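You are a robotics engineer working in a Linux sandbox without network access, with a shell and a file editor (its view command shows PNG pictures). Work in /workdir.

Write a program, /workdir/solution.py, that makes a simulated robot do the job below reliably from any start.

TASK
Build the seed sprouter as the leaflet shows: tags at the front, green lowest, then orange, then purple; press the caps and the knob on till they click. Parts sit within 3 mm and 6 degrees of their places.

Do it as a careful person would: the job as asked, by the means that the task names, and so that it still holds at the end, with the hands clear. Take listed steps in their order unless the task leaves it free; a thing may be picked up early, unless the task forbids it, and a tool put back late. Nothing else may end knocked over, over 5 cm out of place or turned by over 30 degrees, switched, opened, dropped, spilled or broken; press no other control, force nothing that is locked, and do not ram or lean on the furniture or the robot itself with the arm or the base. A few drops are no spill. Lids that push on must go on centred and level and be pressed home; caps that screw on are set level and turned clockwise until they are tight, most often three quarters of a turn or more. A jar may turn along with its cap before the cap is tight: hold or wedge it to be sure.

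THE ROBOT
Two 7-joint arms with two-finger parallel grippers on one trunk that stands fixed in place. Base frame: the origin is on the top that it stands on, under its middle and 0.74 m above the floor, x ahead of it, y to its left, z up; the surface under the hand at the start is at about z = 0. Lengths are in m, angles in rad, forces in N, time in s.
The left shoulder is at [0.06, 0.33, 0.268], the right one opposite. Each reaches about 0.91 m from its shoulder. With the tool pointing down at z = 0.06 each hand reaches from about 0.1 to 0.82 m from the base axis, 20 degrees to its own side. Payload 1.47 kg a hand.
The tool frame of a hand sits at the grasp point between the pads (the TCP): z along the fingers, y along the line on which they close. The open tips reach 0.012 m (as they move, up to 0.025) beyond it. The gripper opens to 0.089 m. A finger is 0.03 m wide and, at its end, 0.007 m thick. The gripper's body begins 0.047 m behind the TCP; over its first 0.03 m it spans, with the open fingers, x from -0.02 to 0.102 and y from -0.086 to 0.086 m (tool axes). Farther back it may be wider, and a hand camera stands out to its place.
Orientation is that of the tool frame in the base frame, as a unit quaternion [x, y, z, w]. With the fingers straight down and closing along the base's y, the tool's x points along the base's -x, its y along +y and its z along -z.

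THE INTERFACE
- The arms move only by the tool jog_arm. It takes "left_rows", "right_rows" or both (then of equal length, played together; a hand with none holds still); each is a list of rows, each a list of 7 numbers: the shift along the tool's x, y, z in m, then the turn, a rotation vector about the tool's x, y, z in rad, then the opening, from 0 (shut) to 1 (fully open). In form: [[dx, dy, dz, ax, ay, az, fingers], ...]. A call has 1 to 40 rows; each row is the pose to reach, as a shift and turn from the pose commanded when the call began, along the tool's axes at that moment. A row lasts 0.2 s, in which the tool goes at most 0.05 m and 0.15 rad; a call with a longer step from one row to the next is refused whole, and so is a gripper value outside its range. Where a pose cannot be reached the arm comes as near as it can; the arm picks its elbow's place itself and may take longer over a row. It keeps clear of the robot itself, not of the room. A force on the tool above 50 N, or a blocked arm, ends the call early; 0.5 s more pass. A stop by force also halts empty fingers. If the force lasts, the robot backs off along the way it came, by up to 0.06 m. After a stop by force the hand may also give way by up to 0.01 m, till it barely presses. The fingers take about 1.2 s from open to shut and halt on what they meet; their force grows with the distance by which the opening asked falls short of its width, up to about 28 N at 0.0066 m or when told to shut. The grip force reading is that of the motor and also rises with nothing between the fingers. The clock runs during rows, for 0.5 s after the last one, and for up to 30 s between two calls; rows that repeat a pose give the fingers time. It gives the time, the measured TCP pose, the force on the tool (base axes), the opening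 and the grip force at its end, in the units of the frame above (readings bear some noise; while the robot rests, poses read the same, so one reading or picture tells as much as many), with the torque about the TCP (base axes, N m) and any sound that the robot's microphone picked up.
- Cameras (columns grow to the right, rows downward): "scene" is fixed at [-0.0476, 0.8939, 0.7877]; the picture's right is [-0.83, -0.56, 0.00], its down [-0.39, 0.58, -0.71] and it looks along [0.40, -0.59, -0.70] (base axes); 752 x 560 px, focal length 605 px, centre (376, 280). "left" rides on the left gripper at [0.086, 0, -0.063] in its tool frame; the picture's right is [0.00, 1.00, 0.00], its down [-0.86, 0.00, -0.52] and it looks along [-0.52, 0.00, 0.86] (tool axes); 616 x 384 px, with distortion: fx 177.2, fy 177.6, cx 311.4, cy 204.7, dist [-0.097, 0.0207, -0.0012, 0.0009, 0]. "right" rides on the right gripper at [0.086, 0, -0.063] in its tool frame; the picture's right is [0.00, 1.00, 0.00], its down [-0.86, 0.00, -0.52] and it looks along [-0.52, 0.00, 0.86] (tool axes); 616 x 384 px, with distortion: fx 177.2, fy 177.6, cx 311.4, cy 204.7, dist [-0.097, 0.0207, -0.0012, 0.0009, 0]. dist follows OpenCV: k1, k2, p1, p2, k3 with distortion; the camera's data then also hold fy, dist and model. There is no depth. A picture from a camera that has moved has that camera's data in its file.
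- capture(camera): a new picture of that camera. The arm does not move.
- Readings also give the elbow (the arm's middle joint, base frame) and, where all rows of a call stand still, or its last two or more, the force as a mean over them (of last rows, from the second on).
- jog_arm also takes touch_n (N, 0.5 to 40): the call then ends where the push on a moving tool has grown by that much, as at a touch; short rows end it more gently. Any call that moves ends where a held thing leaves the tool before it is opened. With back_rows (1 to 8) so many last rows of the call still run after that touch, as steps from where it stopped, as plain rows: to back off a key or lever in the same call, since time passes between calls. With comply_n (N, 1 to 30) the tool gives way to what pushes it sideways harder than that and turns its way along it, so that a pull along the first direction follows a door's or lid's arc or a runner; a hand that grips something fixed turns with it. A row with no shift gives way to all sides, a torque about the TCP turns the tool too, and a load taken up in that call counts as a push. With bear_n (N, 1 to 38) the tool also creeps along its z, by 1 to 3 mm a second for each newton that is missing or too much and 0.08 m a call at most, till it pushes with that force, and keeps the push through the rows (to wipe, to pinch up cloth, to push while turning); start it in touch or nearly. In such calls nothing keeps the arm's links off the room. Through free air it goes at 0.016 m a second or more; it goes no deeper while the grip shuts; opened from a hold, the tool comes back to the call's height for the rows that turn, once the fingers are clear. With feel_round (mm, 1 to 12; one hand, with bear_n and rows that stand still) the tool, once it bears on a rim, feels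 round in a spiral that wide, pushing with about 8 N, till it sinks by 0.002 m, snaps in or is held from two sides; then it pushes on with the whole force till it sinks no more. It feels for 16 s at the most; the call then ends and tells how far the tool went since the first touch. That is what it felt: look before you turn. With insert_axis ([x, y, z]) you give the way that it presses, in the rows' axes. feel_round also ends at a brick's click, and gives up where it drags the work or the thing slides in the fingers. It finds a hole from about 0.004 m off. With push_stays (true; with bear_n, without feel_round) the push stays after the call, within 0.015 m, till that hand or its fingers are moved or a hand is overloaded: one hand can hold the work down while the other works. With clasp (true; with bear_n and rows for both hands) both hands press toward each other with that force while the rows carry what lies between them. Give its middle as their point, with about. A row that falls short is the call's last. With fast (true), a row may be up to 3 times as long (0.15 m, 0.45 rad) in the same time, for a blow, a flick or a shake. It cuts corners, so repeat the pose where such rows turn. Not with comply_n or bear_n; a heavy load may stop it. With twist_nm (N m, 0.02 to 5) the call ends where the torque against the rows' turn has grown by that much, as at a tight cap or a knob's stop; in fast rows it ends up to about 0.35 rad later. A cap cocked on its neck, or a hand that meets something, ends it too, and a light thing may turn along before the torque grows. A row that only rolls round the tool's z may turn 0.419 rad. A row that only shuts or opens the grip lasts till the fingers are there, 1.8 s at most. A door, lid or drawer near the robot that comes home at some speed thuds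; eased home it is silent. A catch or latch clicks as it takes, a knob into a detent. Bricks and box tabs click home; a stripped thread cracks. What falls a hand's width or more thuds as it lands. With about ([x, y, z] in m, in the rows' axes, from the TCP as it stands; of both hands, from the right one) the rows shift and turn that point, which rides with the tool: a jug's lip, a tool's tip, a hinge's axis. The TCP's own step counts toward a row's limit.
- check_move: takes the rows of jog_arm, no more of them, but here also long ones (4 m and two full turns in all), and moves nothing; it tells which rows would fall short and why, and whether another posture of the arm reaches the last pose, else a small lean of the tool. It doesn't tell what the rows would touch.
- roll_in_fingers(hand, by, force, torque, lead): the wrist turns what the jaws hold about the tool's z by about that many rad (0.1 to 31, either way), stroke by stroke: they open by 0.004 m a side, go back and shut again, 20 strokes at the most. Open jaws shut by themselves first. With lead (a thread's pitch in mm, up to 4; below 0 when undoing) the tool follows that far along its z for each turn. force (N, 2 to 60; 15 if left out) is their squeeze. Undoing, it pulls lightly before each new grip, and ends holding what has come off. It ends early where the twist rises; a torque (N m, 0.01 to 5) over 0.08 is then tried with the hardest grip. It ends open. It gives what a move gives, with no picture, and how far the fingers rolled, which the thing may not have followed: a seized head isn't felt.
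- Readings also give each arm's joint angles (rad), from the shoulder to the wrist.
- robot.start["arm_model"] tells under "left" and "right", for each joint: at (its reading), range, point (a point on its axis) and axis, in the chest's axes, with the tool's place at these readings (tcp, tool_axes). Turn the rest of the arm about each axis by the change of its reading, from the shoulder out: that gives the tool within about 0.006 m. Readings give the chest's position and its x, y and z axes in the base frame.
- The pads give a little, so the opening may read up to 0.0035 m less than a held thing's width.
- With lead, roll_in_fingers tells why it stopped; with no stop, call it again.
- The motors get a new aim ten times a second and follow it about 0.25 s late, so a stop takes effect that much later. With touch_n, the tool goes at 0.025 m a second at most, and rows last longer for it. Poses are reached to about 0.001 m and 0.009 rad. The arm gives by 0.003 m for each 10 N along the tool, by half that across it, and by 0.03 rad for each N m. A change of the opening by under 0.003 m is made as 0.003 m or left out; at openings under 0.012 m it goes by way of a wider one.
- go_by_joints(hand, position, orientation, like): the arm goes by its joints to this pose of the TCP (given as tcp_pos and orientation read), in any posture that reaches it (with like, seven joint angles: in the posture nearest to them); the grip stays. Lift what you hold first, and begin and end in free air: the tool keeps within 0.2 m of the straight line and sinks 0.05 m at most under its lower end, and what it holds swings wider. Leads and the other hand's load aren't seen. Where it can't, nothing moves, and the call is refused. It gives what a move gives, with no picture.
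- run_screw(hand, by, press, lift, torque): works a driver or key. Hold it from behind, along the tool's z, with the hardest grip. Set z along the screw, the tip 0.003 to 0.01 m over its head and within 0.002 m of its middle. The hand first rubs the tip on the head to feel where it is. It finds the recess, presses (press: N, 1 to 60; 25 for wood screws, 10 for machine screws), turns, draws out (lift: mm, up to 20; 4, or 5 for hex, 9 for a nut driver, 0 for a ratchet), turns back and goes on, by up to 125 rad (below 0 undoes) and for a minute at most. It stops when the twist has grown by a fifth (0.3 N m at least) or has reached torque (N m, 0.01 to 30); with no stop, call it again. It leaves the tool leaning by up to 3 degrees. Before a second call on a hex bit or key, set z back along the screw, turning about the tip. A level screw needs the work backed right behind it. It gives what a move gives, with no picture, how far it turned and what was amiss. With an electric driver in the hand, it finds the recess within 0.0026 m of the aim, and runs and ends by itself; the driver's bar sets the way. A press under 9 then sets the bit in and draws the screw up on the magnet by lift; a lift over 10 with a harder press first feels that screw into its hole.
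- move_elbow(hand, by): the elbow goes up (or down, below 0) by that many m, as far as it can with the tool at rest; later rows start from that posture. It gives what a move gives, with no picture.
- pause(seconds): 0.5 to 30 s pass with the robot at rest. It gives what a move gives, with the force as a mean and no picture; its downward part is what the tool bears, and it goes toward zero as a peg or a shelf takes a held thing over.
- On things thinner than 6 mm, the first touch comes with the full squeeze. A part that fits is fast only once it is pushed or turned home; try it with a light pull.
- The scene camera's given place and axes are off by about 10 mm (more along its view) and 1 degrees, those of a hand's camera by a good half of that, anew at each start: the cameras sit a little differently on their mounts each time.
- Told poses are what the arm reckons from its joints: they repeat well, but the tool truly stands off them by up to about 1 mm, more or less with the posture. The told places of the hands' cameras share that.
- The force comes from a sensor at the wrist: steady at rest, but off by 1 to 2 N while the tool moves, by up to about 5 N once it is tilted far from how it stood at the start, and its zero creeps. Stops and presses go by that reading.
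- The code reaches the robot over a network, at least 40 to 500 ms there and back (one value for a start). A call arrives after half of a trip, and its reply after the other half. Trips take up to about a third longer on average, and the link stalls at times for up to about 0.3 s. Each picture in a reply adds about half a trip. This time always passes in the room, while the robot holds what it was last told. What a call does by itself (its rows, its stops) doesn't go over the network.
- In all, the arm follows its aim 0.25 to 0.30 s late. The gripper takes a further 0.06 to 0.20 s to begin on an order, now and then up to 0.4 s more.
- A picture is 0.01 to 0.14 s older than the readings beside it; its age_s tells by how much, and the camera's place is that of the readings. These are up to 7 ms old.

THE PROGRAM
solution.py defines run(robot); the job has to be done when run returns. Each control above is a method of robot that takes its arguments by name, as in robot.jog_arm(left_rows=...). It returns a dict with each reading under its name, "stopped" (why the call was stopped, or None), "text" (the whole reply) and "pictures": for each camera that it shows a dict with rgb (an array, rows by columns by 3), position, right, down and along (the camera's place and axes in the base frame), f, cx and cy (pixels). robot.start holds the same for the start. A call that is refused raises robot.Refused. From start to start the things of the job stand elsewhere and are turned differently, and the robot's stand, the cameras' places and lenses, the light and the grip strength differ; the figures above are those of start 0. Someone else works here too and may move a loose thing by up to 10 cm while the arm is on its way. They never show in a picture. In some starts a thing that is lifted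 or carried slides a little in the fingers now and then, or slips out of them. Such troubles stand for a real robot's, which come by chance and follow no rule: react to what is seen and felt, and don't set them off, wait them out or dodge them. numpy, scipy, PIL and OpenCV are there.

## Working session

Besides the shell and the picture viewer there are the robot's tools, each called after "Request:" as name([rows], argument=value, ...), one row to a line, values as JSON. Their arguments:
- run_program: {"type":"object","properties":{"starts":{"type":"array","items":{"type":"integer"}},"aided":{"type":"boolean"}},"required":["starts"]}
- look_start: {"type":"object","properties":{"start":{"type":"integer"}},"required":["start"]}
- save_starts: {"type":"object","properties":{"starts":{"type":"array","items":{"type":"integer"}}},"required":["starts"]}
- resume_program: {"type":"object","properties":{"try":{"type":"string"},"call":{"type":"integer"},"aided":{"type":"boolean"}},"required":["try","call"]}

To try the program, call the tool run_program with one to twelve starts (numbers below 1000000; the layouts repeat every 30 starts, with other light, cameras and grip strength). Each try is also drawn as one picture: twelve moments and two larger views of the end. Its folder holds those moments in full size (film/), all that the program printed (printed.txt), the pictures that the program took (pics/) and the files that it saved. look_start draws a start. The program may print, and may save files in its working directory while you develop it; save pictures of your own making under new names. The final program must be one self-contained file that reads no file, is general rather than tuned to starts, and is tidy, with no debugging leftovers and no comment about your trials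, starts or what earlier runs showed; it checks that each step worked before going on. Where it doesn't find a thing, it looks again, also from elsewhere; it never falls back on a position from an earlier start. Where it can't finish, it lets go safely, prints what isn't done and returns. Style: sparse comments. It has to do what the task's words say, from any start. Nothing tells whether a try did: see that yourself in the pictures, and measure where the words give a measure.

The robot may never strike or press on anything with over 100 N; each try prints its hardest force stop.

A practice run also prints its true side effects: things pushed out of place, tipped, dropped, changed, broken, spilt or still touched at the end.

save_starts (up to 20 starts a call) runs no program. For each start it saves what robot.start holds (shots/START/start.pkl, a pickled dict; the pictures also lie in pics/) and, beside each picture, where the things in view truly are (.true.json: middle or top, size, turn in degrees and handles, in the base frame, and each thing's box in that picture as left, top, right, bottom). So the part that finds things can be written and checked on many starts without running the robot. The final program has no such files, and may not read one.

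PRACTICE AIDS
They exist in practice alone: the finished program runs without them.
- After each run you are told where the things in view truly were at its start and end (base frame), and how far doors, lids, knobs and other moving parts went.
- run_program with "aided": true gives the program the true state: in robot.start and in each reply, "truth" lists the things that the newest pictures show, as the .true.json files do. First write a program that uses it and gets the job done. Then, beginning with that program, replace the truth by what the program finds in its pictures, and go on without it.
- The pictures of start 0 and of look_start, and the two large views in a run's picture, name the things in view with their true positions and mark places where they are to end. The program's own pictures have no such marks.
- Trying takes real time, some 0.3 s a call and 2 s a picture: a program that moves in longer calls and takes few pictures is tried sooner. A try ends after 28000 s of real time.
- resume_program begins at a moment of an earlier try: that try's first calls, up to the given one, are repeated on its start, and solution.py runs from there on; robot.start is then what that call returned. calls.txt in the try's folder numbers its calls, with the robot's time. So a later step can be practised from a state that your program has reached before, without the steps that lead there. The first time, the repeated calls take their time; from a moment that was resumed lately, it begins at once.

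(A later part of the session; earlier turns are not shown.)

```bash
cd /workdir && cat src/50_finding.py
```

```text
CAMERA = np.array([0.086, 0, -0.063])
TABLE = (0.52, 0.0), (0.6, 0.95)
OVERVIEWS = [(0.4, 0.48, -65), (0.55, 0.3, 0), (0.24, 0.06, 30), (0.58, 0.06, -160)]
SCAN = [(x, y * way) for x, way in ((0.2, 1), (0.47, -1), (0.75, 1))
        for y in (-0.6, -0.2, 0.2, 0.6)]
KIT = [LEAFLET, BASIN, LID] + [SIEVE] * 3 + [TRAY] * 3 + [RACK, KNOB] + [CAP] * 3
NUDGES = {LEAFLET: [shift(way * x * MM) for x in (20, 40, 60, 80) for way in (1, -1)],
          **dict.fromkeys((TRAY, CAP), [turn(EZ * way * 30 * DEG) for way in (1, -1)])}


def lying(kind):
    return shift(0, -kind.height / 2, kind.halves[0, 1]) @ turn(-EX * PI / 2)


def reversed_pose(kind, pose):
    return pose @ shift(z=kind.height) @ turn(EY * PI)


def alike(kind, pose):
    folds = min(kind.folds, 12)
    return [pose @ turn(EZ * 2 * PI * k / folds) for k in range(folds)]


def y_down(kind, pose):
    return min(alike(kind, pose), key=lambda T: round(T[2, 1], 2))


def unpacked(kind):
    """A thing as it comes, with all that stands in it."""
    group = [Thing(kind, lying(kind) if kind is CAP else np.eye(4))]
    if kind is RACK:
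        group += [Thing(DIVIDER, shift(0, y * MM, 6 * MM)) for y in SLOTS]
        group += [Thing(tag, shift(-0.087, y * MM, 6 * MM)) for tag, y in zip(TAGS, SLOTS)]
    for thing in group:
        thing.base = group[0]
    return group


def apart(thing, boxes):
    """Whether the cores of a thing's solids lie outside the boxes."""
    return boxes.distance(apply(thing.pose, thing.kind.middles)).min() > 0


def all_turns(T):
    """Downward tool orientations all round, those like T first."""
    return [tool_down(0, 0, 0, yaw_of(T) + k * PI / 4) for k in (0, 1, -1, 2, -2, 3, -3, 4)]


def table_outline(chart, parts):
    """The hull of the wood that surrounds the parts."""
    wood = cv2.erode(np.uint8(chart.layer("wood", 0.0) > 0.8), np.ones((3, 3))) > 0
    used = Boxes(parts).distance(chart.grid.reshape(-1, 3)).reshape(wood.shape) < 0.05
    labels = cv2.connectedComponents(np.uint8(wood | used))[1]
    top = wood & (labels == np.bincount(labels[wood]).argmax())
    return cv2.convexHull(np.float32(chart.grid[top][:, :2]))


class Finder(Room):
    """Keeps the room's things where the hand cameras see them."""

    def shoot(self, arm, reply=None):
        picture = (reply or self.robot.capture(camera=arm.side))["pictures"][arm.side]
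        other = self.other(arm)
        return Shot(picture, arm, np.vstack([arm.forward(arm.q)[1], arm.column,
                                             other.balls(other.q), other.column]))

    @property
    def basin(self):
        return next(t for t in self.things if t.kind is BASIN)

    def group(self, thing):
        return [t for t in self.things if t.base is thing.base]

    def rest(self, group):
        return [t for t in self.things if t not in group] + [POLE]

    def on_table(self, point):
        """How far a point lies inside the table's edge."""
        return cv2.pointPolygonTest(self.table, (float(point[0]), float(point[1])), True)

    def face(self, thing, shots, scene):
        """Turn a square part's front to where it is seen; returns whether that was plain."""
        colour, on, beside, facing = thing.kind.front
        poses, seen = [thing.pose @ turn(EZ * k * PI / 2) for k in range(4)], []
        for T in poses:
            boxes = Boxes(scene + [Thing(thing.kind, T)] * (thing.kind is not SIEVE))
            there, around = (coverage(shots, boxes, colour, apply(T, points), T[:3, :3] @ facing)
                             for points in (on, beside))
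            seen.append(there * (1 - around))
        thing.pose = poses[np.argmax(seen)]
        return max(seen) - sorted(seen)[-2] > 0.4

    def rate(self, group, shots, scene, radii=(6, 3, 2), freedom=ON_TABLE):
        """Fit a group to the shots; 0 unless its edges and colours are there."""
        support = adjust([group], shots, scene, radii, freedom)[0]
        paint = [coverage(shots, Boxes(scene), *entry) for entry in paint_of(group)]
        paint = paint[:1] * 2 if group[0].kind in PLATES else paint
        outlined = support > (0.3 if group[0].kind is CAP and min(paint) > 0.55 else 0.55)
        coloured = sorted(paint)[-2] > (0.25 if support > 0.85 else 0.42)
        return support * np.mean(paint) if outlined and coloured else 0

    def search(self, group, chart, moves, scene):
        """Put a group on the best of these places, if it is seen at any."""
        trials, middle = [], shift(*group[0].middle)
        for T in moves:
            if Boxes(scene).distance(apply(T, [group[0].middle]) * [1, 1, 0])[0] < 3 * MM:
                continue
            for nudge in [np.eye(4), *NUDGES.get(group[0].kind, [])]:
                move = T @ middle @ nudge @ inv(middle)
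                trial = [Thing(t.kind, move @ t.pose) for t in group]
                if trial[0].kind.front and len(trial) == 1:
                    adjust([trial], chart.shots, scene, (8, 4))
                    self.face(trial[0], chart.shots, scene)
                trials.append((self.rate(trial, chart.shots, scene), trial))
                if trials[-1][0]:
                    break
        quality, trial = max(trials, key=lambda entry: entry[0], default=(0, []))
        for thing, found in zip(group, trial if quality else []):
            thing.pose = found.pose
        return quality

    def viewpoint(self, arm, point, turns, heights, angles=(9, 20, 32, 45)):
        """The first free tool pose whose camera sees point from that high and that far aside."""
        boxes = self.obstacles()
        for height, angle, T in product(heights, angles, turns):
            sight = CAMERA + height * np.array([-np.tan(angle * DEG), 0, 1])
            T = shift(*(point - apply(T, sight))) @ T
            found = arm.posture(T)
            if (found and found[1] < 2.5
                    and self.clearance(arm, found[0], boxes, load=arm.load) > 0.02
                    and not boxes.hide(apply(T, CAMERA), point[None] + 0.03 * EZ, 0)[0]):
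                return T
        return None

    def overlook(self, x, y):
        """A picture of that part of the table from high above, if an arm gets there."""
        point = np.array([x, y, 0.02])
        for arm in sorted(self.arms, key=lambda arm: norm(arm.shoulder - point)):
            T = self.viewpoint(arm, point, all_turns(arm.pose), [0.37], (15, 28, 40, 50))
            if T is not None:
                with suppress(Blocked):
                    self.travel(arm, T)
                    return self.shoot(arm)
        return None

    def scan(self, hints, ignored=(), supports=()):
        """Charts of the table, at the hinted places first and then all over."""
        places = sorted(SCAN, key=lambda place: norm(place - hints[0])) if hints else SCAN
        for place in [*hints, *places]:
            shot = self.on_table(place) > -0.25 and self.overlook(*place)
            if shot:
                yield Chart([shot], Boxes(self.rest(ignored)), place, [0.33] * 2, 3 * MM, supports)

    def circle(self, arm, point, yaw, heights):
        """Close pictures of a point from those of its four sides that the arm gets to."""
        sides = [tool_down(0, 0, 0, yaw + k * PI / 2) for k in range(4)]
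        outward = np.cross(point - arm.shoulder, EZ)
        views = [self.viewpoint(arm, point, [T, turn(0.5 * outward) @ T], heights, (33, 24))
                 for T in sides]
        shots = []
        for T in sorted([T for T in views if T is not None],
                        key=lambda T: -arm.posture(T)[0][6] * np.sign(arm.q[6])):
            with suppress(Blocked):
                self.travel(arm, T)
                shots.append(self.shoot(arm))
        return shots

    def all_round(self, thing, middle):
        """Close pictures of a part from the handier arm and, if those are few, from the other."""
        near, shots = 0.2 if thing.kind in LARGE else 0.16, []
        yaw = (thing.setbacks + 1) // 3 * 35 * DEG
        for arm in sorted(self.arms, key=lambda arm: abs(norm(arm.shoulder - middle) - 0.48)):
            if len(shots) < 2:
                arm.opening = FULL_OPENING
                shots += self.circle(arm, middle, yaw, (near, near + 0.05, near + 0.1))
        return shots

    def settle(self, kind, guess, shots, scene):
        """Fits of a part near guess, lying level or leaning on something, each with its merit."""
        middle, boxes = Thing(kind, guess).middle, Boxes(scene)
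        leans = product((0.3, 0.6, 0.95), yaw_of(guess) + np.arange(8) * PI / 4)
        for tilt, way in [(None, 0), (0, 0), *leans]:
            T = turn_about(middle, (tilt or 0) * about_z(way)[:, 0]) @ guess
            sunk = apply(guess, kind.corners)[:, 2].min() - apply(T, kind.corners)[:, 2].min()
            trial = Thing(kind, raised(T, sunk), fallen=True)
            freedom = ON_TABLE if tilt is None else ANY_WAY
            adjust([[trial]], shots, scene, (14, 9, 6, 4)[kind not in LARGE:], freedom)
            if kind.front:
                self.face(trial, shots, scene)
            merit = self.rate([trial], shots, scene, (3, 2, 2), freedom)
            points = apply(trial.pose, kind.points)
            slot = 4 * MM * (kind in PLATES and upright(trial.pose))
            if tilt is None:
                possible = apart(trial, boxes) or gap(guess, trial.pose)[0] < 3 * MM
                yield 1.12 * merit * possible, trial
            elif min(boxes.distance(points).min() + slot, points[:, 2].min()) > -4.5 * MM:
                yield merit * apart(trial, boxes), trial

    def likely_poses(self, thing, chart, count):
        """Where a chart suggests that a single part lies, the likeliest first."""
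        kind, scene, found = thing.kind, self.rest([thing]), []
        attitudes = [np.eye(4)] if kind in LARGE else [np.eye(4), lying(kind)]
        shapes = [Thing(kind, T, fallen=True) for T in attitudes]
        poses = [T @ shape.pose for shape in shapes for T in chart.peaks([shape], count)]
        twins = [t.middle for t in scene if t.kind is kind]
        poses = [T for T in poses if all(norm(Thing(kind, T).middle - m) > 0.012 for m in twins)]
        for T in thing.guesses + poses:
            trial = Thing(kind, T, fallen=True)
            looks = np.prod([coverage(chart.shots, Boxes(scene), *p) for p in paint_of([trial])])
            found.append((looks * adjust([[trial]], chart.shots, scene, (4, 2, 2))[0], T))
        found.sort(key=lambda entry: -entry[0])
        self.note("looks", *[(round(float(v), 2), (Thing(kind, T).middle / MM).round().tolist()) for v, T in found[:3]])
        return [T for looks, T in found
                if looks > (0.06 if self.on_table(T[:2, 3]) > -0.03 else 0.4)][:3]

    def examine(self, thing, guess, supports):
        """Check from several sides whether and how a part lies at about that pose."""
        kind, scene, middle = thing.kind, self.rest([thing]), Thing(thing.kind, guess).middle
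        shots = self.all_round(thing, middle)
        if not shots:
            return False
        boxes = Boxes(scene)
        chart = Chart(shots, boxes, middle, [kind.radius + 0.04] * 2, 1.5 * MM, supports)
        poses = [guess, *self.likely_poses(thing, chart, 1)[:2]]
        poses += [T for T in thing.guesses if gap(T, guess)[0] < 0.04]
        if kind in LARGE:
            lifted = (raised(guess, z) for z in np.arange(0.02, 0.2, 5 * MM))
            poses += [T for T in lifted if boxes.distance(apply(T, kind.points)).min() > 0][:1]
        merit, trial = max((fit for T in poses for fit in self.settle(kind, T, shots, scene)),
                           key=lambda fit: fit[0])
        self.note("EXAMINE", len(shots), merit)
        if merit:
            thing.pose = y_down(kind, trial.pose)
        return merit > 0

    def find_part(self, thing):
        """Search for a single part, which may have toppled or come to lie on something."""
        supports = [t for t in self.things if thing.kind not in LARGE and t.kind is not LEAFLET]
        self.note("FELL", thing.pose[:3, 3] / MM)
        thing.fallen, thing.astray, thing.checked = True, True, False
        thing.pose, seen = shift(*thing.middle[:2]), []
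        for chart in self.scan([thing.middle[:2]], [thing], supports):
            for pose in self.likely_poses(thing, chart, 8):
                middle = Thing(thing.kind, pose).middle
                if all(norm(middle - point) > 0.02 for point in seen):
                    seen.append(middle)
                    if self.examine(thing, pose, supports):
                        thing.astray = False
                        return
        raise Lost("the %s is nowhere to be seen" % thing.kind.name)

    def find_again(self, thing):
        """Search the table for a thing, together with what it stands in."""
        if thing.base.kind not in (BASIN, RACK):
            return self.find_part(thing)
        group, shown = self.group(thing), self.shown_by(thing)
        trial = [Thing(t.kind, t.pose) for t in shown]
        for chart in self.scan([thing.middle[:2]], group):
            if self.search(trial, chart, chart.peaks(trial, 6), self.rest(group)):
                return move_group(group, trial[0].pose @ inv(shown[0].pose))
        raise Lost("the %s is nowhere to be seen" % thing.base.kind.name)

    def enter(self, group, chart, moves):
        found = self.search(group, chart, moves, self.rest(group))
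        if found:
            self.things += group
        return found

    def overview(self):
        shots = [self.shoot(arm, self.robot.start) for arm in self.arms]
        for arm in self.arms:
            arm.move(raised(arm.aim, max(0.34 - arm.aim[2, 3], 0)))
        for arm in self.arms:
            views = [tool_down(x, y * arm.outward, 0.33, side * DEG * arm.outward)
                     for x, y, side in OVERVIEWS]
            for T in sorted(views, key=lambda T: -arm.posture(T)[0][6] * np.sign(arm.q[6])):
                self.travel(arm, T)
                shots.append(self.shoot(arm))
        return shots

    def take_stock(self, shots):
        """Enter what the overview shows; returns the groups it misses and places to try."""
        chart = Chart(shots, Boxes([POLE]), *TABLE, 5 * MM)
        plain = [Thing(kind, T) for kind in (BASIN, LID, SIEVE)
                 for T in chart.peaks(unpacked(kind), KIT.count(kind))]
        adjust([[t] for t in plain], shots, plain + [POLE], (8, 6, 4, 3, 2, 2), arms=self.arms)
        missing, hints = [], []
        for kind in dict.fromkeys(KIT):
            if kind in (LEAFLET, BASIN, RACK):
                chart = Chart(shots, self.obstacles(), *TABLE, (8 if kind is LEAFLET else 4) * MM)
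            moves = chart.peaks(unpacked(kind), 2 * KIT.count(kind) + 2)
            groups = [unpacked(kind) for _ in range(KIT.count(kind))]
            groups = [g for g in groups if not self.enter(g, chart, moves)]
            boxes = self.obstacles()
            places = [T[:2, 3] for T in moves if boxes.distance(T[None, :3, 3])[0] > 0.01]
            missing, hints = missing + groups, hints + places[:2 * len(groups)]
        return missing, hints

    def study_basin(self, shots):
        """Look at the basin from all sides, for its label and the cameras' exact mounts."""
        basin = self.basin
        close = [shot for arm in self.arms
                 for shot in self.circle(arm, basin.middle, yaw_of(basin.pose), (0.19, 0.24, 0.3))]
        plain = [[t] for t in self.things if t.kind in (BASIN, LID, SIEVE)]
        adjust(plain, shots + close, self.rest([]), (6, 3, 2, 2), arms=self.arms)
        self.face(basin, shots + close, self.rest([basin]))

    def survey(self):
        shots = self.overview()
        missing, hints = self.take_stock(shots)
        self.table = table_outline(Chart(shots, self.obstacles(), *TABLE, 0.01),
                                   [t for t in self.things if t.kind is not LEAFLET])
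        for chart in self.scan(hints) if missing else ():
            missing = [g for g in missing if not self.enter(g, chart, chart.peaks(g, 6))]
            if not missing:
                break
        if missing:
            raise Trouble("not found: " + ", ".join(g[0].kind.name for g in missing))
        self.study_basin(shots)

    def shown_by(self, thing):
        """The members by which a thing's group is recognised."""
        group = self.group(thing)
        return [t for t in group if t.kind in (BASIN, TRAY, LID)][::-1] or group

    def refine(self, thing, shot):
        """Correct a thing's group by a close picture; False if it is not seen where expected."""
        group, shown = self.group(thing), self.shown_by(thing)
        trial = [Thing(t.kind, t.pose) for t in shown]
        freedom = [AT_REST if thing.kind is BASIN else ON_TABLE]
        if thing.kind in PLATES and upright(thing.pose):
            freedom = EDGE_ON, flat(*thing.middle, yaw_of(thing.pose))
        support = adjust([trial], [shot], self.rest(group), (5, 3, 2, 2), *freedom)[0]
        self.note("refine", thing.kind.name, support, untwist(inv(shown[0].pose) @ trial[0].pose)[[0, 1, 5]] / MM)
        if (support < (0.3 if thing.kind is CAP else 0.5)
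                or norm(trial[0].middle - shown[0].middle) > 5 * MM):
            return False
        move_group(group, trial[0].pose @ inv(shown[0].pose))
        return True

    def measure(self, thing, shot):
        """Fit a thing's group to a picture; False if it is not seen near its place."""
        group, shown, fits = self.group(thing), self.shown_by(thing), []
        on_edge = thing.fallen and thing.kind in PLATES and upright(thing.pose)
        for way in (0 * EX, EX, -EX, EY, -EY):
            trial = [Thing(t.kind, shift(*way * 0.01) @ t.pose, t.fallen) for t in shown]
            fits.append((self.rate(trial, [shot], self.rest(group), (7, 4, 2, 2),
                                   AT_REST if on_edge else ON_TABLE), trial[0].pose))
            if fits[-1][0] > 0.75 or len(group) > 1:
                break
        merit, pose = max(fits, key=lambda fit: fit[0])
        if merit:
            move_group(group, pose @ inv(shown[0].pose))
        return merit > 0

    def locate(self, arm, thing, turns, angles=(9, 20, 32, 45), near=None):
        """Measure a thing from close above, searching for it if it is no longer there."""
        thing = thing if thing.base.kind is RACK else self.shown_by(thing)[0]
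        arm.opening = arm.opening if arm.held else FULL_OPENING
        near = near or (0.2 if thing.kind.radius > 0.03 else 0.15)
        heights = near, near + 0.02, near + 0.05, near + 0.12
        for look, yaw in enumerate((0, 0, 0, 0, PI, PI / 2, PI)):
            T = self.viewpoint(arm, thing.middle, [turn(EZ * yaw) @ T for T in turns], heights,
                               angles[look % 2:])
            if T is None:
                T = self.viewpoint(arm, thing.middle, all_turns(turns[0])[look:], heights)
            if T is None:
                raise Blocked("no view of the " + thing.kind.name)
            self.travel(arm, T)
            shot = self.shoot(arm)
            if self.measure(thing, shot):
                return shot
            if look % 2:
                self.find_again(thing)
        raise Trouble("the %s cannot be made out" % thing.kind.name)
```

```bash
cd /workdir && cat src/70_task.py
```

```text
FIRST_FLOOR = 0.039
STOREY = 0.035
IN_HAND = np.array([4 * MM, 0.5 * MM, 4 * MM, 0.005, 0.02, 0.005])
IN_PLANE = np.array([1, 0, 1, 0, 1, 0])
LOOSE = np.array([5 * MM, 5 * MM, 5 * MM, 0.05, 0.05, 0.05])
# How far above its seat, in mm, a part may stop and still have entered it.
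ENTERED = {TRAY: 2.5, SIEVE: 2.5, CAP: 10, DIVIDER: 6, LID: 2.5, KNOB: 8, **dict.fromkeys(TAGS, 5)}


def steps():
    """Each part and its seat in the basin's frame, in the leaflet's order."""
    for level, tag in enumerate(TAGS):
        floor = FIRST_FLOOR + level * STOREY
        yield TRAY, shift(z=floor)
        yield SIEVE, shift(z=floor + 0.004)
        yield CAP, shift(0.026, 0.026, floor + 0.005)
        yield tag, shift(0, -0.0782, floor + 0.012)
        yield DIVIDER, shift(z=floor + 0.010)
    yield LID, shift(z=floor + STOREY)
    yield KNOB, shift(z=floor + STOREY + 0.011)


class Builder(Planner):
    def find_mouth(self, thing, shot):
        """Turn a round part end for end if the end that faces the camera belies its pose."""
        kind = thing.kind
        z = min((0, kind.height), key=lambda z: norm(apply(thing.pose, z * EZ) - shot.eye))
        rings = [apply(thing.pose, circles([r], z / MM)) for r in (1.5, 750 * kind.halves[0, 0])]
        centre, rim = sample(shot.image, shot.project(rings))[..., 0]
        self.note("mouth", centre.mean() / np.median(rim), z == 0, norm(thing.middle - shot.eye))
        dark = 0.57 if kind is CAP and abs(thing.pose[2, 2]) < 0.9 else 0.75
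        if (centre.mean() < dark * np.median(rim)) != (z == 0):
            thing.pose = reversed_pose(kind, thing.pose)
        thing.checked = norm(thing.middle - shot.eye) < 0.2

    def find_top(self, thing, shot):
        """Turn a lying plate so that its lettering or notch is where the picture has it."""
        kind = thing.kind
        thing.pose = min((thing.pose, reversed_pose(kind, thing.pose)), key=lambda T: np.mean(
            sample(shot.image, shot.project(apply(T, kind.blank)[None])) @ kind.bodies[0][1]))

    def look_into(self, thing):
        """Look at one end of a lying round part from low down."""
        arm = min(self.arms, key=lambda arm: abs(norm(arm.shoulder - thing.middle) - 0.48)
                  + 0.3 * sum(a is arm for a, _ in thing.failed))
        axis = np.arctan2(thing.pose[1, 2], thing.pose[0, 2])
        turns = [tool_down(0, 0, 0, axis + end) @ turn(-EY * tilt * DEG)
                 for tilt in (25, 12, 0) for end in (0, PI)]
        thing.checked = True
        self.find_mouth(thing, self.locate(arm, thing, turns, (38, 48, 28), 0.112))

    def inspect(self, arm, thing, tool):
        level = tool_down(0, 0, 0, yaw_of(tool))
        if thing.kind in PLATES and upright(thing.pose):
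            sides = [level @ turn(EZ * a) for a in (-PI / 2, PI / 2)]
            shot = self.locate(arm, thing, sides, (25, 38), 0.17)
        else:
            shot = self.locate(arm, thing, [level, tool] if upright(thing.pose) else [level])
        if thing.kind in PLATES and thing.pose[2, 2] < 0.85:
            self.find_top(thing, shot)
        if thing.kind.front and not self.face(thing, [shot], self.rest([thing])):
            self.face(thing, [shot] + self.all_round(thing, thing.middle), self.rest([thing]))
        if thing.kind in ROUND and abs(thing.pose[2, 2]) > 0.9:
            self.find_mouth(thing, shot)

    def check_hold(self, arm, shot):
        """Correct the hold if the picture shows that a large part has slid in the fingers."""
        first, frame = arm.pose @ arm.first_hold, arm.pose @ shift(z=0.018)
        trials = [Thing(arm.held.kind, raised(first, -z * MM)) for z in (0, 5, 10, 15)]
        support = [adjust([[t]], [shot], [], (5, 3, 2), IN_HAND, frame)[0] for t in trials]
        best = np.argmax([s - 10 * abs(first - t.pose)[2, 3] for s, t in zip(support, trials)])
        slide = untwist(inv(frame) @ trials[best].pose @ inv(first) @ frame)
        self.note("hold", support[best], slide[[0, 2, 4]] / MM)
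        if support[best] > 0.6:
            arm.held.pose = frame @ twist(slide * IN_PLANE) @ inv(frame) @ first
            arm.hold = inv(arm.pose) @ arm.held.pose

    def close_on(self, arm, thing, width):
        arm.grip(0)
        if not max(width - 3.5 * MM, 1.5 * MM) < arm.width < width + 1.5 * MM:
            thing.fallen = True
            raise Trouble("the fingers missed the " + thing.kind.name)

    def take(self, thing, plan):
        arm, hold, tool = plan.arm, plan.hold, thing.pose @ inv(plan.hold)
        arm.opening = self.opening(arm, tool, thing.kind, plan.width)
        self.travel(arm, backed(tool, 0.045), [tool])
        if not self.refine(thing, self.shoot(arm)):
            raise Trouble("the %s is not where it was" % thing.kind.name)
        tool = thing.pose @ inv(hold)
        arm.move(backed(tool, 0.042))
        if arm.feel(tool, 6, 4 * MM)["stopped"] and gap(arm.pose, tool)[0] > 3 * MM:
            raise Trouble("the fingers met something above the " + thing.kind.name)
        if thing.kind in PLATES and not upright(thing.pose):
            arm.feel(backed(tool, -4 * MM), 2, 0.5 * MM)
        self.close_on(arm, thing, plan.width)
        arm.hold = arm.first_hold = twist(untwist(inv(arm.pose) @ tool) * IN_PLANE) @ hold
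        arm.held = thing.base = thing
        thing.guesses = [thing.pose]
        if self.escape(arm, tool) is not None:
            tool = self.escape(arm, tool) @ tool
        arm.move(raised(tool, 0.008), step=0.003)
        arm.move(raised(tool, 0.06), step=0.015)

    def drag(self, thing, plan):
        arm, tool = plan.arm, thing.pose @ inv(plan.hold)
        arm.grip(0)
        self.travel(arm, raised(tool, 0.03), [tool])
        arm.feel(raised(tool, -5 * MM), 2, MM)
        pressed, thing.astray = raised(arm.aim, -1.2 * MM), True
        arm.move(pressed, shift(*(plan.goal - thing.pose)[:2, 3]) @ pressed, step=3 * MM)
        self.note("DRAGGED", arm.force, (pressed - tool)[2, 3] / MM)
        thing.pose = plan.goal
        arm.move(raised(arm.aim, 0.05), step=0.015)

    def let_go(self, arm):
        arm.held = None
        arm.grip(min(arm.width + RELEASE, FULL_OPENING))
        arm.move(backed(arm.aim, 0.02), backed(arm.aim, 0.07), step=0.015)

    def set_down(self, arm, goal):
        thing, tool = arm.held, goal @ inv(arm.hold)
        self.travel(arm, raised(tool, 0.045), [tool])
        arm.move(raised(tool, 0.025))
        arm.feel(raised(tool, -8 * MM), 5 if thing.kind is DIVIDER else 2, 1.5 * MM)
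        self.note("down", (arm.pose - tool)[2, 3] / MM)
        thing.pose = y_down(thing.kind, goal)
        self.let_go(arm)

    def hand_over(self, arm, goal):
        """Hold a plate out by its edges, for the other hand to take by its faces."""
        thing, other, tool = arm.held, self.other(arm), goal @ inv(arm.hold)
        x, grip = -np.sign(inv(arm.hold)[0, 3]) * HANDOVER, GRIPS[thing.kind]
        other.opening = (grip.width + grip.slack) * MM
        z = thing.kind.height - grip.depth * MM
        catch = min((pinch(goal @ flat(x, 0, z, yaw), 0) for yaw in (0, PI)),
                    key=lambda T: self.effort(other, T, other.opening, self.obstacles()))
        self.travel(arm, backed(tool, 0.12))
        self.travel(other, backed(catch, 0.12))
        arm.move(tool, step=0.02)
        other.move(backed(catch, 0.03), step=0.02)
        other.feel(catch, 4, 3 * MM)
        self.close_on(other, thing, grip.width * MM)
        other.held = thing
        other.hold = other.first_hold = inv(catch) @ goal
        self.let_go(arm)
        other.move(backed(catch, 0.07), step=0.02)

    def line_up(self, arm, seat):
        """Hover over the seat until a picture confirms the hold and the sprouter's place."""
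        basin = self.basin
        rise = max(t.pose[2, 3] + t.kind.height for t in self.group(basin)) + 0.02 - seat[2, 3]
        for _ in range(4):
            before = basin.pose @ seat @ inv(arm.hold)
            self.travel(arm, raised(before, rise), [before])
            if arm.width < (GRIPS[arm.held.kind].width - 2.5) * MM:
                raise Trouble("the %s has shifted in the fingers" % arm.held.kind.name)
            shot = self.shoot(arm)
            if arm.held.kind in LARGE:
                self.check_hold(arm, shot)
            if not self.refine(basin, shot):
                self.locate(arm, basin, [before])
                continue
            tool = basin.pose @ seat @ inv(arm.hold)
            if np.dot(gap(before, tool), (1, 0.1)) < 5 * MM:
                arm.move(raised(tool, rise - 6 * MM))
                return tool
        raise Trouble("the %s cannot be lined up" % arm.held.kind.name)

    def lower(self, arm, tool, tries):
        """Let the part down; while it stands on a rim, try the likeliest spot not yet tried."""
        kind = arm.held.kind
        spots = np.stack(np.meshgrid(*[np.linspace(-4, 4, 41)] * 2), -1)
        along, across = (spots @ tool[:2, :2]).transpose(2, 0, 1)
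        odds = (1 + (along / 2.4) ** 2 + (across / 1.8) ** 2) ** -2.5
        T, clear = tool, (8 if kind in LARGE else 13) * MM
        for _ in range(tries):
            arm.feel(raised(T, -8 * MM), 8 if kind in ROUND else 3.5, 1.5 * MM)
            *tried, short = (arm.pose - tool)[:3, 3] / MM
            self.note("short", short, np.array(tried), (T - tool)[:2, 3] / MM)
            if short < -6:
                raise Trouble("the %s meets no seat" % kind.name)
            if short < ENTERED[kind] or arm.clicked:
                return True
            for spot in (tried, (T - tool)[:2, 3] / MM):
                odds *= 1 - 0.8 * np.exp(-(norm(spots - spot, axis=2) / 0.75) ** 4)
            T = shift(*spots.reshape(-1, 2)[cv2.blur(odds, (5, 5)).argmax()] * MM) @ tool
            arm.move(raised(arm.aim, clear), raised(T, short * MM + clear), step=0.008)
        return False

    def push_home(self, arm, thing):
        """Press on a part with the shut fingers; returns how far above its seat it then stands."""
        top = raised(thing.pose @ inv(arm.first_hold), GRIPS[thing.kind].depth * MM)
        arm.grip(0)
        arm.move(raised(top, 0.02))
        arm.feel(raised(top, -0.012), 4, 1.5 * MM)
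        self.note("TAP", (arm.pose - top)[2, 3] / MM)
        if thing.kind in ROUND:
            arm.press(42, 4 * MM)
        high = arm.pose[2, 3] - top[2, 3]
        arm.move(raised(arm.aim, 0.06), step=0.015)
        return high

    def looks_seated(self, arm, thing):
        shot, seat = self.shoot(arm), inv(self.basin.pose) @ thing.pose
        self.refine(self.basin, shot)
        thing.pose = self.basin.pose @ seat
        trial = Thing(thing.kind, thing.pose)
        support = adjust([[trial]], [shot], self.rest([thing]), (5, 3, 2, 2), LOOSE)[0]
        self.note("confirm", support, untwist(inv(thing.pose) @ trial.pose) / MM)
        return support > 0.6 and gap(thing.pose, trial.pose)[0] < 3 * MM

    def insert(self, arm, seat):
        thing, arm.clicked = arm.held, False
        for tries in (6, 14):
            tool, pose = self.line_up(arm, seat), self.basin.pose @ seat
            thing.guesses = [pose, raised(pose, 8 * MM)]
            if self.lower(arm, tool, tries):
                break
        else:
            raise Trouble("the %s does not go in" % thing.kind.name)
        if thing.kind in ROUND:
            arm.press(36, 3 * MM)
        high = (arm.pose @ arm.first_hold - pose)[2, 3]
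        thing.pose = pose
        with suppress(Blocked):
            self.let_go(arm)
        if not (arm.clicked if thing.kind in ROUND
                else abs(high) < 2 * MM and self.looks_seated(arm, thing)):
            thing.astray = True
            if not (-5 * MM < self.push_home(arm, thing) < 2.5 * MM or arm.clicked):
                raise Trouble("the %s did not go home" % thing.kind.name)
            if thing.kind in ROUND and not arm.clicked:
                print("The %s is pressed down, but no click was heard." % thing.kind.name)
        thing.base, thing.astray = self.basin, False
        self.things.sort(key=lambda t: t is thing)

    def transfer(self, thing, seat, aside):
        """Carry a thing one stage on its way to its seat."""
        if thing.astray:
            self.find_part(thing)
        if thing.kind in ROUND and not (upright(thing.pose) or thing.checked or thing.failed):
            self.look_into(thing)
        plan, last = self.plan(thing, self.basin.pose @ seat, aside)
        self.note("plan", thing.kind.name, plan.arm.side, plan.cost, last, plan.goal[:3, 3])
        before, tool = thing.pose, thing.pose @ inv(plan.hold)
        thing.failed.append((plan.arm, tool))
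        self.inspect(plan.arm, thing, tool)
        if thing.kind in ROUND and thing.pose[2, 2] * before[2, 2] > 0.9:
            thing.pose = thing.pose @ turn(EZ * yaw_of(inv(thing.pose) @ before))
        distance, angle = gap(before, thing.pose)
        self.note("seen", distance / MM, angle)
        if distance > 6 * MM or angle > 0.15:
            thing.failed.pop()
            return
        if not plan.width:
            return self.drag(thing, plan)
        self.take(thing, plan)
        if last:
            self.insert(plan.arm, inv(self.basin.pose) @ plan.goal)
        elif gap(plan.goal, MEETING)[0] < MM:
            self.hand_over(plan.arm, plan.goal)
        else:
            self.set_down(plan.arm, plan.goal)
        thing.failed, thing.setbacks = [], 0

    def unload(self, arm, seat):
        """Set the held part down on a free spot."""
        thing, takes = arm.held, [Plan(0, arm, arm.hold, arm.width, None)]
        plan = self.detour(thing, takes, np.eye(4), alike(thing.kind, self.basin.pose @ seat))
        if plan.goal is None:
            plan = self.detour(thing, takes, lying(thing.kind), None)
        if plan.goal is None:
            raise Blocked("no place to set the %s down" % thing.kind.name)
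        self.set_down(arm, plan.goal)

    def clear_hands(self, seat):
        """Put down what is still held, if need be right where it is, and draw back."""
        for arm in self.arms:
            if arm.held:
                with suppress(Trouble):
                    arm.move(raised(arm.aim, 0.04), step=0.01)
                    self.unload(arm, seat)
            if arm.held:
                arm.held.astray = True
                with suppress(Trouble):
                    arm.feel(raised(arm.aim, -arm.aim[2, 3]), 2, 3 * MM)
            if arm.held or self.clearance(arm, arm.q, self.obstacles()) < 0.01:
                with suppress(Trouble):
                    self.let_go(arm)

    def attempt(self, thing, seat, aside=False):
        """Try a transfer, ending with empty hands; True once the thing is in its seat."""
        try:
            self.transfer(thing, seat, aside)
        except Lost:
            raise
        except Trouble as trouble:
            self.note("TROUBLE", trouble)
            print("Setback: %s." % trouble)
            thing.setbacks += 1
            thing.astray |= thing.fallen and thing.setbacks % 3 == 2
        finally:
            self.clear_hands(seat)
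        return thing.base is self.basin

    def lay_out(self):
        """Stand the caps up, and get them and the knob out of the growing sprouter's way."""
        grown, seats = [Thing(SPROUTER, self.basin.pose)], dict(steps())
        for thing in [t for t in self.things if t.kind in ROUND]:
            for _ in range(8):
                takes = self.takes(thing, thing.pose, grown, 12) if upright(thing.pose) else []
                if takes and takes[0].cost < 1.3 and not thing.astray and thing.pose[2, 3] < MM:
                    break
                self.attempt(thing, seats[thing.kind], aside=True)

    def fetch(self, kind, seat):
        loose = [t for t in self.things if t.kind is kind and t.base is not self.basin]
        loose.sort(key=lambda t: norm(t.middle - self.basin.middle) - upright(t.pose))
        if not any(self.attempt(thing, seat) for thing in (3 * loose)[:3] for _ in range(10)):
            raise Trouble("the %s could not be brought to its seat" % kind.name)

    def park(self):
        for arm in sorted(self.arms, key=lambda arm: -arm.pose[1, 3] * arm.outward):
            with suppress(Trouble):
                self.travel(arm, tool_down(0.38, 0.45 * arm.outward, 0.34, 0))

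    def build(self):
        todo = list(steps())
        try:
            self.survey()
            self.lay_out()
            while todo:
                self.fetch(*todo[0])
                del todo[0]
            print("The sprouter is built.")
        except Exception as trouble:
            self.note("STOPPED", trouble if isinstance(trouble, Trouble) else __import__("traceback").format_exc())
            print("Stopped: %s. Not done: %s." % (trouble, ", ".join(k.name for k, _ in todo)))
        self.park()


def run(robot):
    Builder(robot).build()
```

```bash
cd /workdir && cat src/60_planning.py
```

```text
def both_ways(*spots):
    return [(x, y, yaw + half) for x, y, yaw in spots for half in (0, 180)]


Grip = namedtuple("Grip", "width slack depth spots")
Plan = namedtuple("Plan", "cost arm hold width goal")
NO_PLAN = Plan(np.inf, None, None, None, None)
ALL_ROUND = [(0, 0, yaw) for yaw in range(0, 360, 30)]
GRIPS = {TRAY: Grip(3, 19, 22, both_ways((0, 56.3, 0), (56.5, 0, 90), (-56.5, 0, 90))),
         SIEVE: Grip(3, 19, 18, both_ways((0, 0, 90), (0, -24, 90), (0, 24, 90))),
         DIVIDER: Grip(3, 13, 13.5, [(20, 0, 0), (-20, 0, 180)]),
         LID: Grip(10, 18, 13, ALL_ROUND),
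         KNOB: Grip(24, 14, 17, ALL_ROUND),
         CAP: Grip(14.6, 11, 14, ALL_ROUND),
         **{tag: Grip(3, 13, 14, both_ways((0, 0, 0))) for tag in TAGS}}
TILTS = np.radians([0, 20, -20, 35, -35, 42, -42, 52, -52])
RELEASE = 7 * MM
HANDOVER = 28 * MM
MEETING = shift(0.36, 0, 0.22)
DEAD_END = 12


def upright(pose):
    return pose[2, 2] > 0.6


def leaning(pose):
    return pose[2, 2] < 0.9999


def pinch(frame, tilt):
    """Tool pose with the fingertips at a frame's origin; a tilted finger uses its lower corner."""
    return frame @ DOWN @ turn(EY * tilt) @ shift(6.6 * MM * np.sign(tilt), 0, -TIP)


def grasps(kind, pose):
    """Tool poses that take a part, each with the width between the fingers and a price."""
    grip = GRIPS[kind]
    if upright(pose):
        tilts, rises = TILTS[:7 if kind in ROUND else 5], (0, 5) if leaning(pose) else (0,)
        for rise, tilt, (x, y, yaw) in product(rises, tilts, grip.spots):
            z = kind.height - (grip.depth - rise - 7.3 * abs(np.sin(tilt))) * MM
            price = rise / 2 + 4 * abs(tilt) + (0.5 + 2 * abs(tilt)) * (kind is SIEVE and y != 0)
            yield pinch(pose @ flat(x * MM, y * MM, z, yaw * DEG), tilt), grip.width * MM, price
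        return
    half_width, half_depth, half_height = kind.halves[0]
    # This slanted grasp serves a part both lying and standing.
    frame = flat(0, 15 * MM - half_height, max(half_depth, 6.4 * MM), -PI / 2)
    slanted = inv(lying(kind)) @ pinch(frame, 58 * DEG)
    on_its_head = upright(reversed_pose(kind, pose))
    if 2 * half_width < FULL_OPENING:
        for T in alike(kind, reversed_pose(kind, pose)) if on_its_head else [pose]:
            yield T @ slanted, 2 * half_width, 0
    if on_its_head:
        return
    aside = HANDOVER if kind is DIVIDER else min(half_width + 1.7 * MM, 15 * MM)
    variants = [(tilt, 0) for tilt in TILTS] + [(0, aside), (0, -aside)]
    offsets = [(0, 0), (4 * MM, 0), (-4 * MM, 0)] + [(0, 0.17), (0, -0.17)] * (kind in ROUND)
    for (y, skew), (tilt, x), quarter in product(offsets, variants, range(4)):
        width = 2 * (half_width if quarter % 2 else half_height) + 8 * MM * abs(skew)
        z = max(half_depth - 5 * MM, 0.7 * MM) + 6.8 * MM * abs(np.sin(tilt))
        frame = pose @ inv(lying(kind)) @ flat(0, 0, z, quarter * PI / 2 + skew) @ shift(x, y)
        price = 2 * abs(tilt) + 200 * abs(y) + 8 * abs(skew)
        if kind in ROUND:
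            price += 60 * abs(x) + 1 - quarter % 2
        if width < FULL_OPENING:
            yield pinch(frame, tilt), width, price


class Planner(Finder):
    """Chooses the arm, the grasp and, where one grasp will not do, a place to set a part down."""

    def effort(self, arm, T, opening, boxes):
        """The price of working at a tool pose and of rising from it."""
        if T[2, 2] > -0.45:
            return np.inf
        found = []
        for P in (raised(T, rise) for rise in (0, 0.03, 0.06)):
            found.append(arm.posture(P))
            if not found[-1] or self.clearance(arm, found[-1][0], boxes, P, opening) < 0.3 * MM:
                return np.inf
        postures, costs = zip(*found)
        hand, links = arm.hand(T, FULL_OPENING), arm.forward(postures[0])[1][3:]
        room = (boxes.distance(links[:, :3]) - links[:, 3]).min()
        gaps = (ball_gap(hand, arm.column),
                ball_gap(np.vstack([hand, arm.balls(postures[-1])]), self.other(arm).stand))
        crowding = sum(max(0.1 - g, 0) + 20 * max(0.03 - g, 0) for g in gaps)
        crossing = max(-T[1, 3] * arm.outward, 0)
        return max(costs) + 8 * crowding + 1.5 * crossing + 50 * max(0.035 - room, 0)

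    def opening(self, arm, T, kind, width):
        return width + GRIPS[kind].slack * MM if self.escape(arm, T) is None else FULL_OPENING

    def takes(self, thing, pose, extra=(), enough=np.inf):
        """Ways to take the thing at pose, cheapest first."""
        boxes = self.obstacles(thing)
        points = apply(pose, thing.kind.points)
        touching = [t for t in self.things if Boxes([t]).distance(points).min() < 4 * MM]
        around = self.obstacles(*self.group(thing), *touching, extra=extra)
        found = []
        for (T, width, price), arm in product(grasps(thing.kind, pose), self.arms):
            opening = self.opening(arm, T, thing.kind, width)
            hand = arm.hand(T, opening)
            room = (around.distance(hand[:, :3]) - hand[:, 3]).min()
            if room > 4 * MM and len(found) < enough:
                cost = price + 50 * max(0.02 - room, 0) + self.effort(arm, T, opening, boxes)
                beside = (boxes.distance(hand[:, :3] + 5 * MM * EZ) - hand[:, 3]).min()
                cost += 400 * max(5 * MM - beside, 0)
                cost += sum(0.3 + (gap(T, tried)[1] < 0.4) for a, tried in thing.failed if a is arm)
                if cost < np.inf:
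                    found.append(Plan(cost, arm, inv(T) @ pose, width, None))
        return sorted(found, key=lambda plan: plan.cost)

    def direct(self, thing, takes, goals):
        boxes, best = self.obstacles(thing), NO_PLAN
        for take, goal in product(takes, goals):
            if take.cost < best.cost - 0.1:
                tool = goal @ inv(take.hold)
                cost = take.cost + self.effort(take.arm, tool, take.width + RELEASE, boxes)
                if cost < best.cost:
                    best = take._replace(cost=cost, goal=goal)
        return best

    def free_spots(self, thing):
        """Empty places on the table, those that are roomy and handy for both arms first."""
        spots = dots(range(200, 701, 25), range(-600, 601, 25), [0])
        edge = np.array([self.on_table(spot) for spot in spots])
        reach = np.array([norm((spots - arm.shoulder)[:, :2], axis=1) for arm in self.arms])
        room = np.min([self.obstacles(thing).distance(spots), edge - 0.04], 0) - thing.kind.radius
        room = np.minimum(room, reach.min(0) - 0.21)
        merit = room.clip(max=0.08) - 0.1 * reach.max(0) - 0.2 * (reach.min(0) - 0.5).clip(0)
        chosen = []
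        for k in np.argsort(-merit):
            if room[k] > 0.015 and all(norm(spots[k] - spot) > 0.07 for spot in chosen):
                chosen.append(spots[k])
        return chosen[:16]

    def detour(self, thing, takes, attitude, goals):
        """A plan to set the thing down in that attitude, where it can be taken on to goals.

        Without goals, it is to be stood up on the same spot afterwards.
        """
        best, grown = NO_PLAN, [Thing(SPROUTER, self.basin.pose)]
        for rank, spot in enumerate(self.free_spots(thing)):
            poses = [flat(*spot, k * PI / 6) @ attitude for k in range(12)]
            for pose in poses[:1] if thing.kind in ROUND and upright(attitude) else poses:
                first = self.direct(thing, takes[:8], alike(thing.kind, pose))
                if first.cost < best.cost:
                    second = self.direct(thing, self.takes(thing, pose, grown, 12),
                                         goals or alike(thing.kind, shift(*spot)))
                    cost = first.cost + min(second.cost, DEAD_END)
                    best = first._replace(cost=cost) if cost < best.cost else best
            if takes and best.cost < takes[0].cost + 0.8 + 0.2 * rank:
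                break
        return best

    def meeting(self, thing, takes):
        """A plan to hold a lying plate out by one end, its top toward the other hand."""
        plans = [self.direct(thing, [take],
                             alike(thing.kind, MEETING @ turn(EX * take.arm.outward * PI / 4)))
                 for take in takes if abs(take.hold[0, 3]) > 0.9 * HANDOVER]
        return min(plans, key=lambda plan: plan.cost, default=NO_PLAN)

    def dragging(self, thing):
        """A plan to slide a lying part under the shut fingertips to where it can be taken."""
        boxes, points = self.obstacles(thing), apply(thing.pose, thing.kind.points)
        top = thing.middle + thing.kind.halves[0, 1] * EZ
        least = min(boxes.distance(points).min(), 0) - MM
        ways = [about_z(k * PI / 6)[0] * length for k in range(12) for length in (0.025, 0.05)]
        ways.sort(key=lambda v: 0.3 * norm(v) - boxes.distance(points + v).clip(0, 0.04).mean())
        for way in ways:
            goal = shift(*way) @ thing.pose
            if (all(boxes.distance(points + way * k / 5).min() > least for k in range(6))
                    and self.on_table(top + way) > 0.02 and self.takes(thing, goal, enough=1)):
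                break
        else:
            return NO_PLAN
        best = NO_PLAN
        for tilt, yaw, arm in product(TILTS, np.arange(12) * PI / 6, self.arms):
            corner = shift(*6.8 * MM * np.sign(tilt) * np.array([np.cos(tilt), 0, np.sin(tilt)]))
            T = pinch(flat(*top, yaw_of(thing.pose) + yaw) @ corner, tilt)
            cost = 4 * abs(tilt) + sum(self.effort(arm, P, 0, boxes) for P in (T, shift(*way) @ T))
            if cost < best.cost:
                best = Plan(cost, arm, inv(T) @ thing.pose, 0, goal)
        return best

    def plan(self, thing, seat, aside=False):
        """The next transfer of a thing toward its seat, and whether it ends there."""
        kind, takes, goals = thing.kind, self.takes(thing, thing.pose), alike(thing.kind, seat)
        if upright(thing.pose):
            plan = NO_PLAN if aside or leaning(thing.pose) else self.direct(thing, takes, goals)
            if plan.cost < np.inf:
                return plan, True
            plan = self.detour(thing, takes, np.eye(4), goals)
        else:
            if kind is DIVIDER:
                plan = self.meeting(thing, takes)
            else:
                slanted = [take for take in takes if take.hold[2, 2] < -0.8]
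                plan = self.detour(thing, slanted, np.eye(4), goals)
            if plan.cost > 3:
                turned = self.detour(thing, takes, lying(kind), None)
                plan = turned if turned.cost < plan.cost - 1.5 else plan
            if plan.cost == np.inf:
                plan = self.dragging(thing)
        if plan.cost == np.inf:
            raise Blocked("no way to take the " + kind.name)
        return plan, False
```

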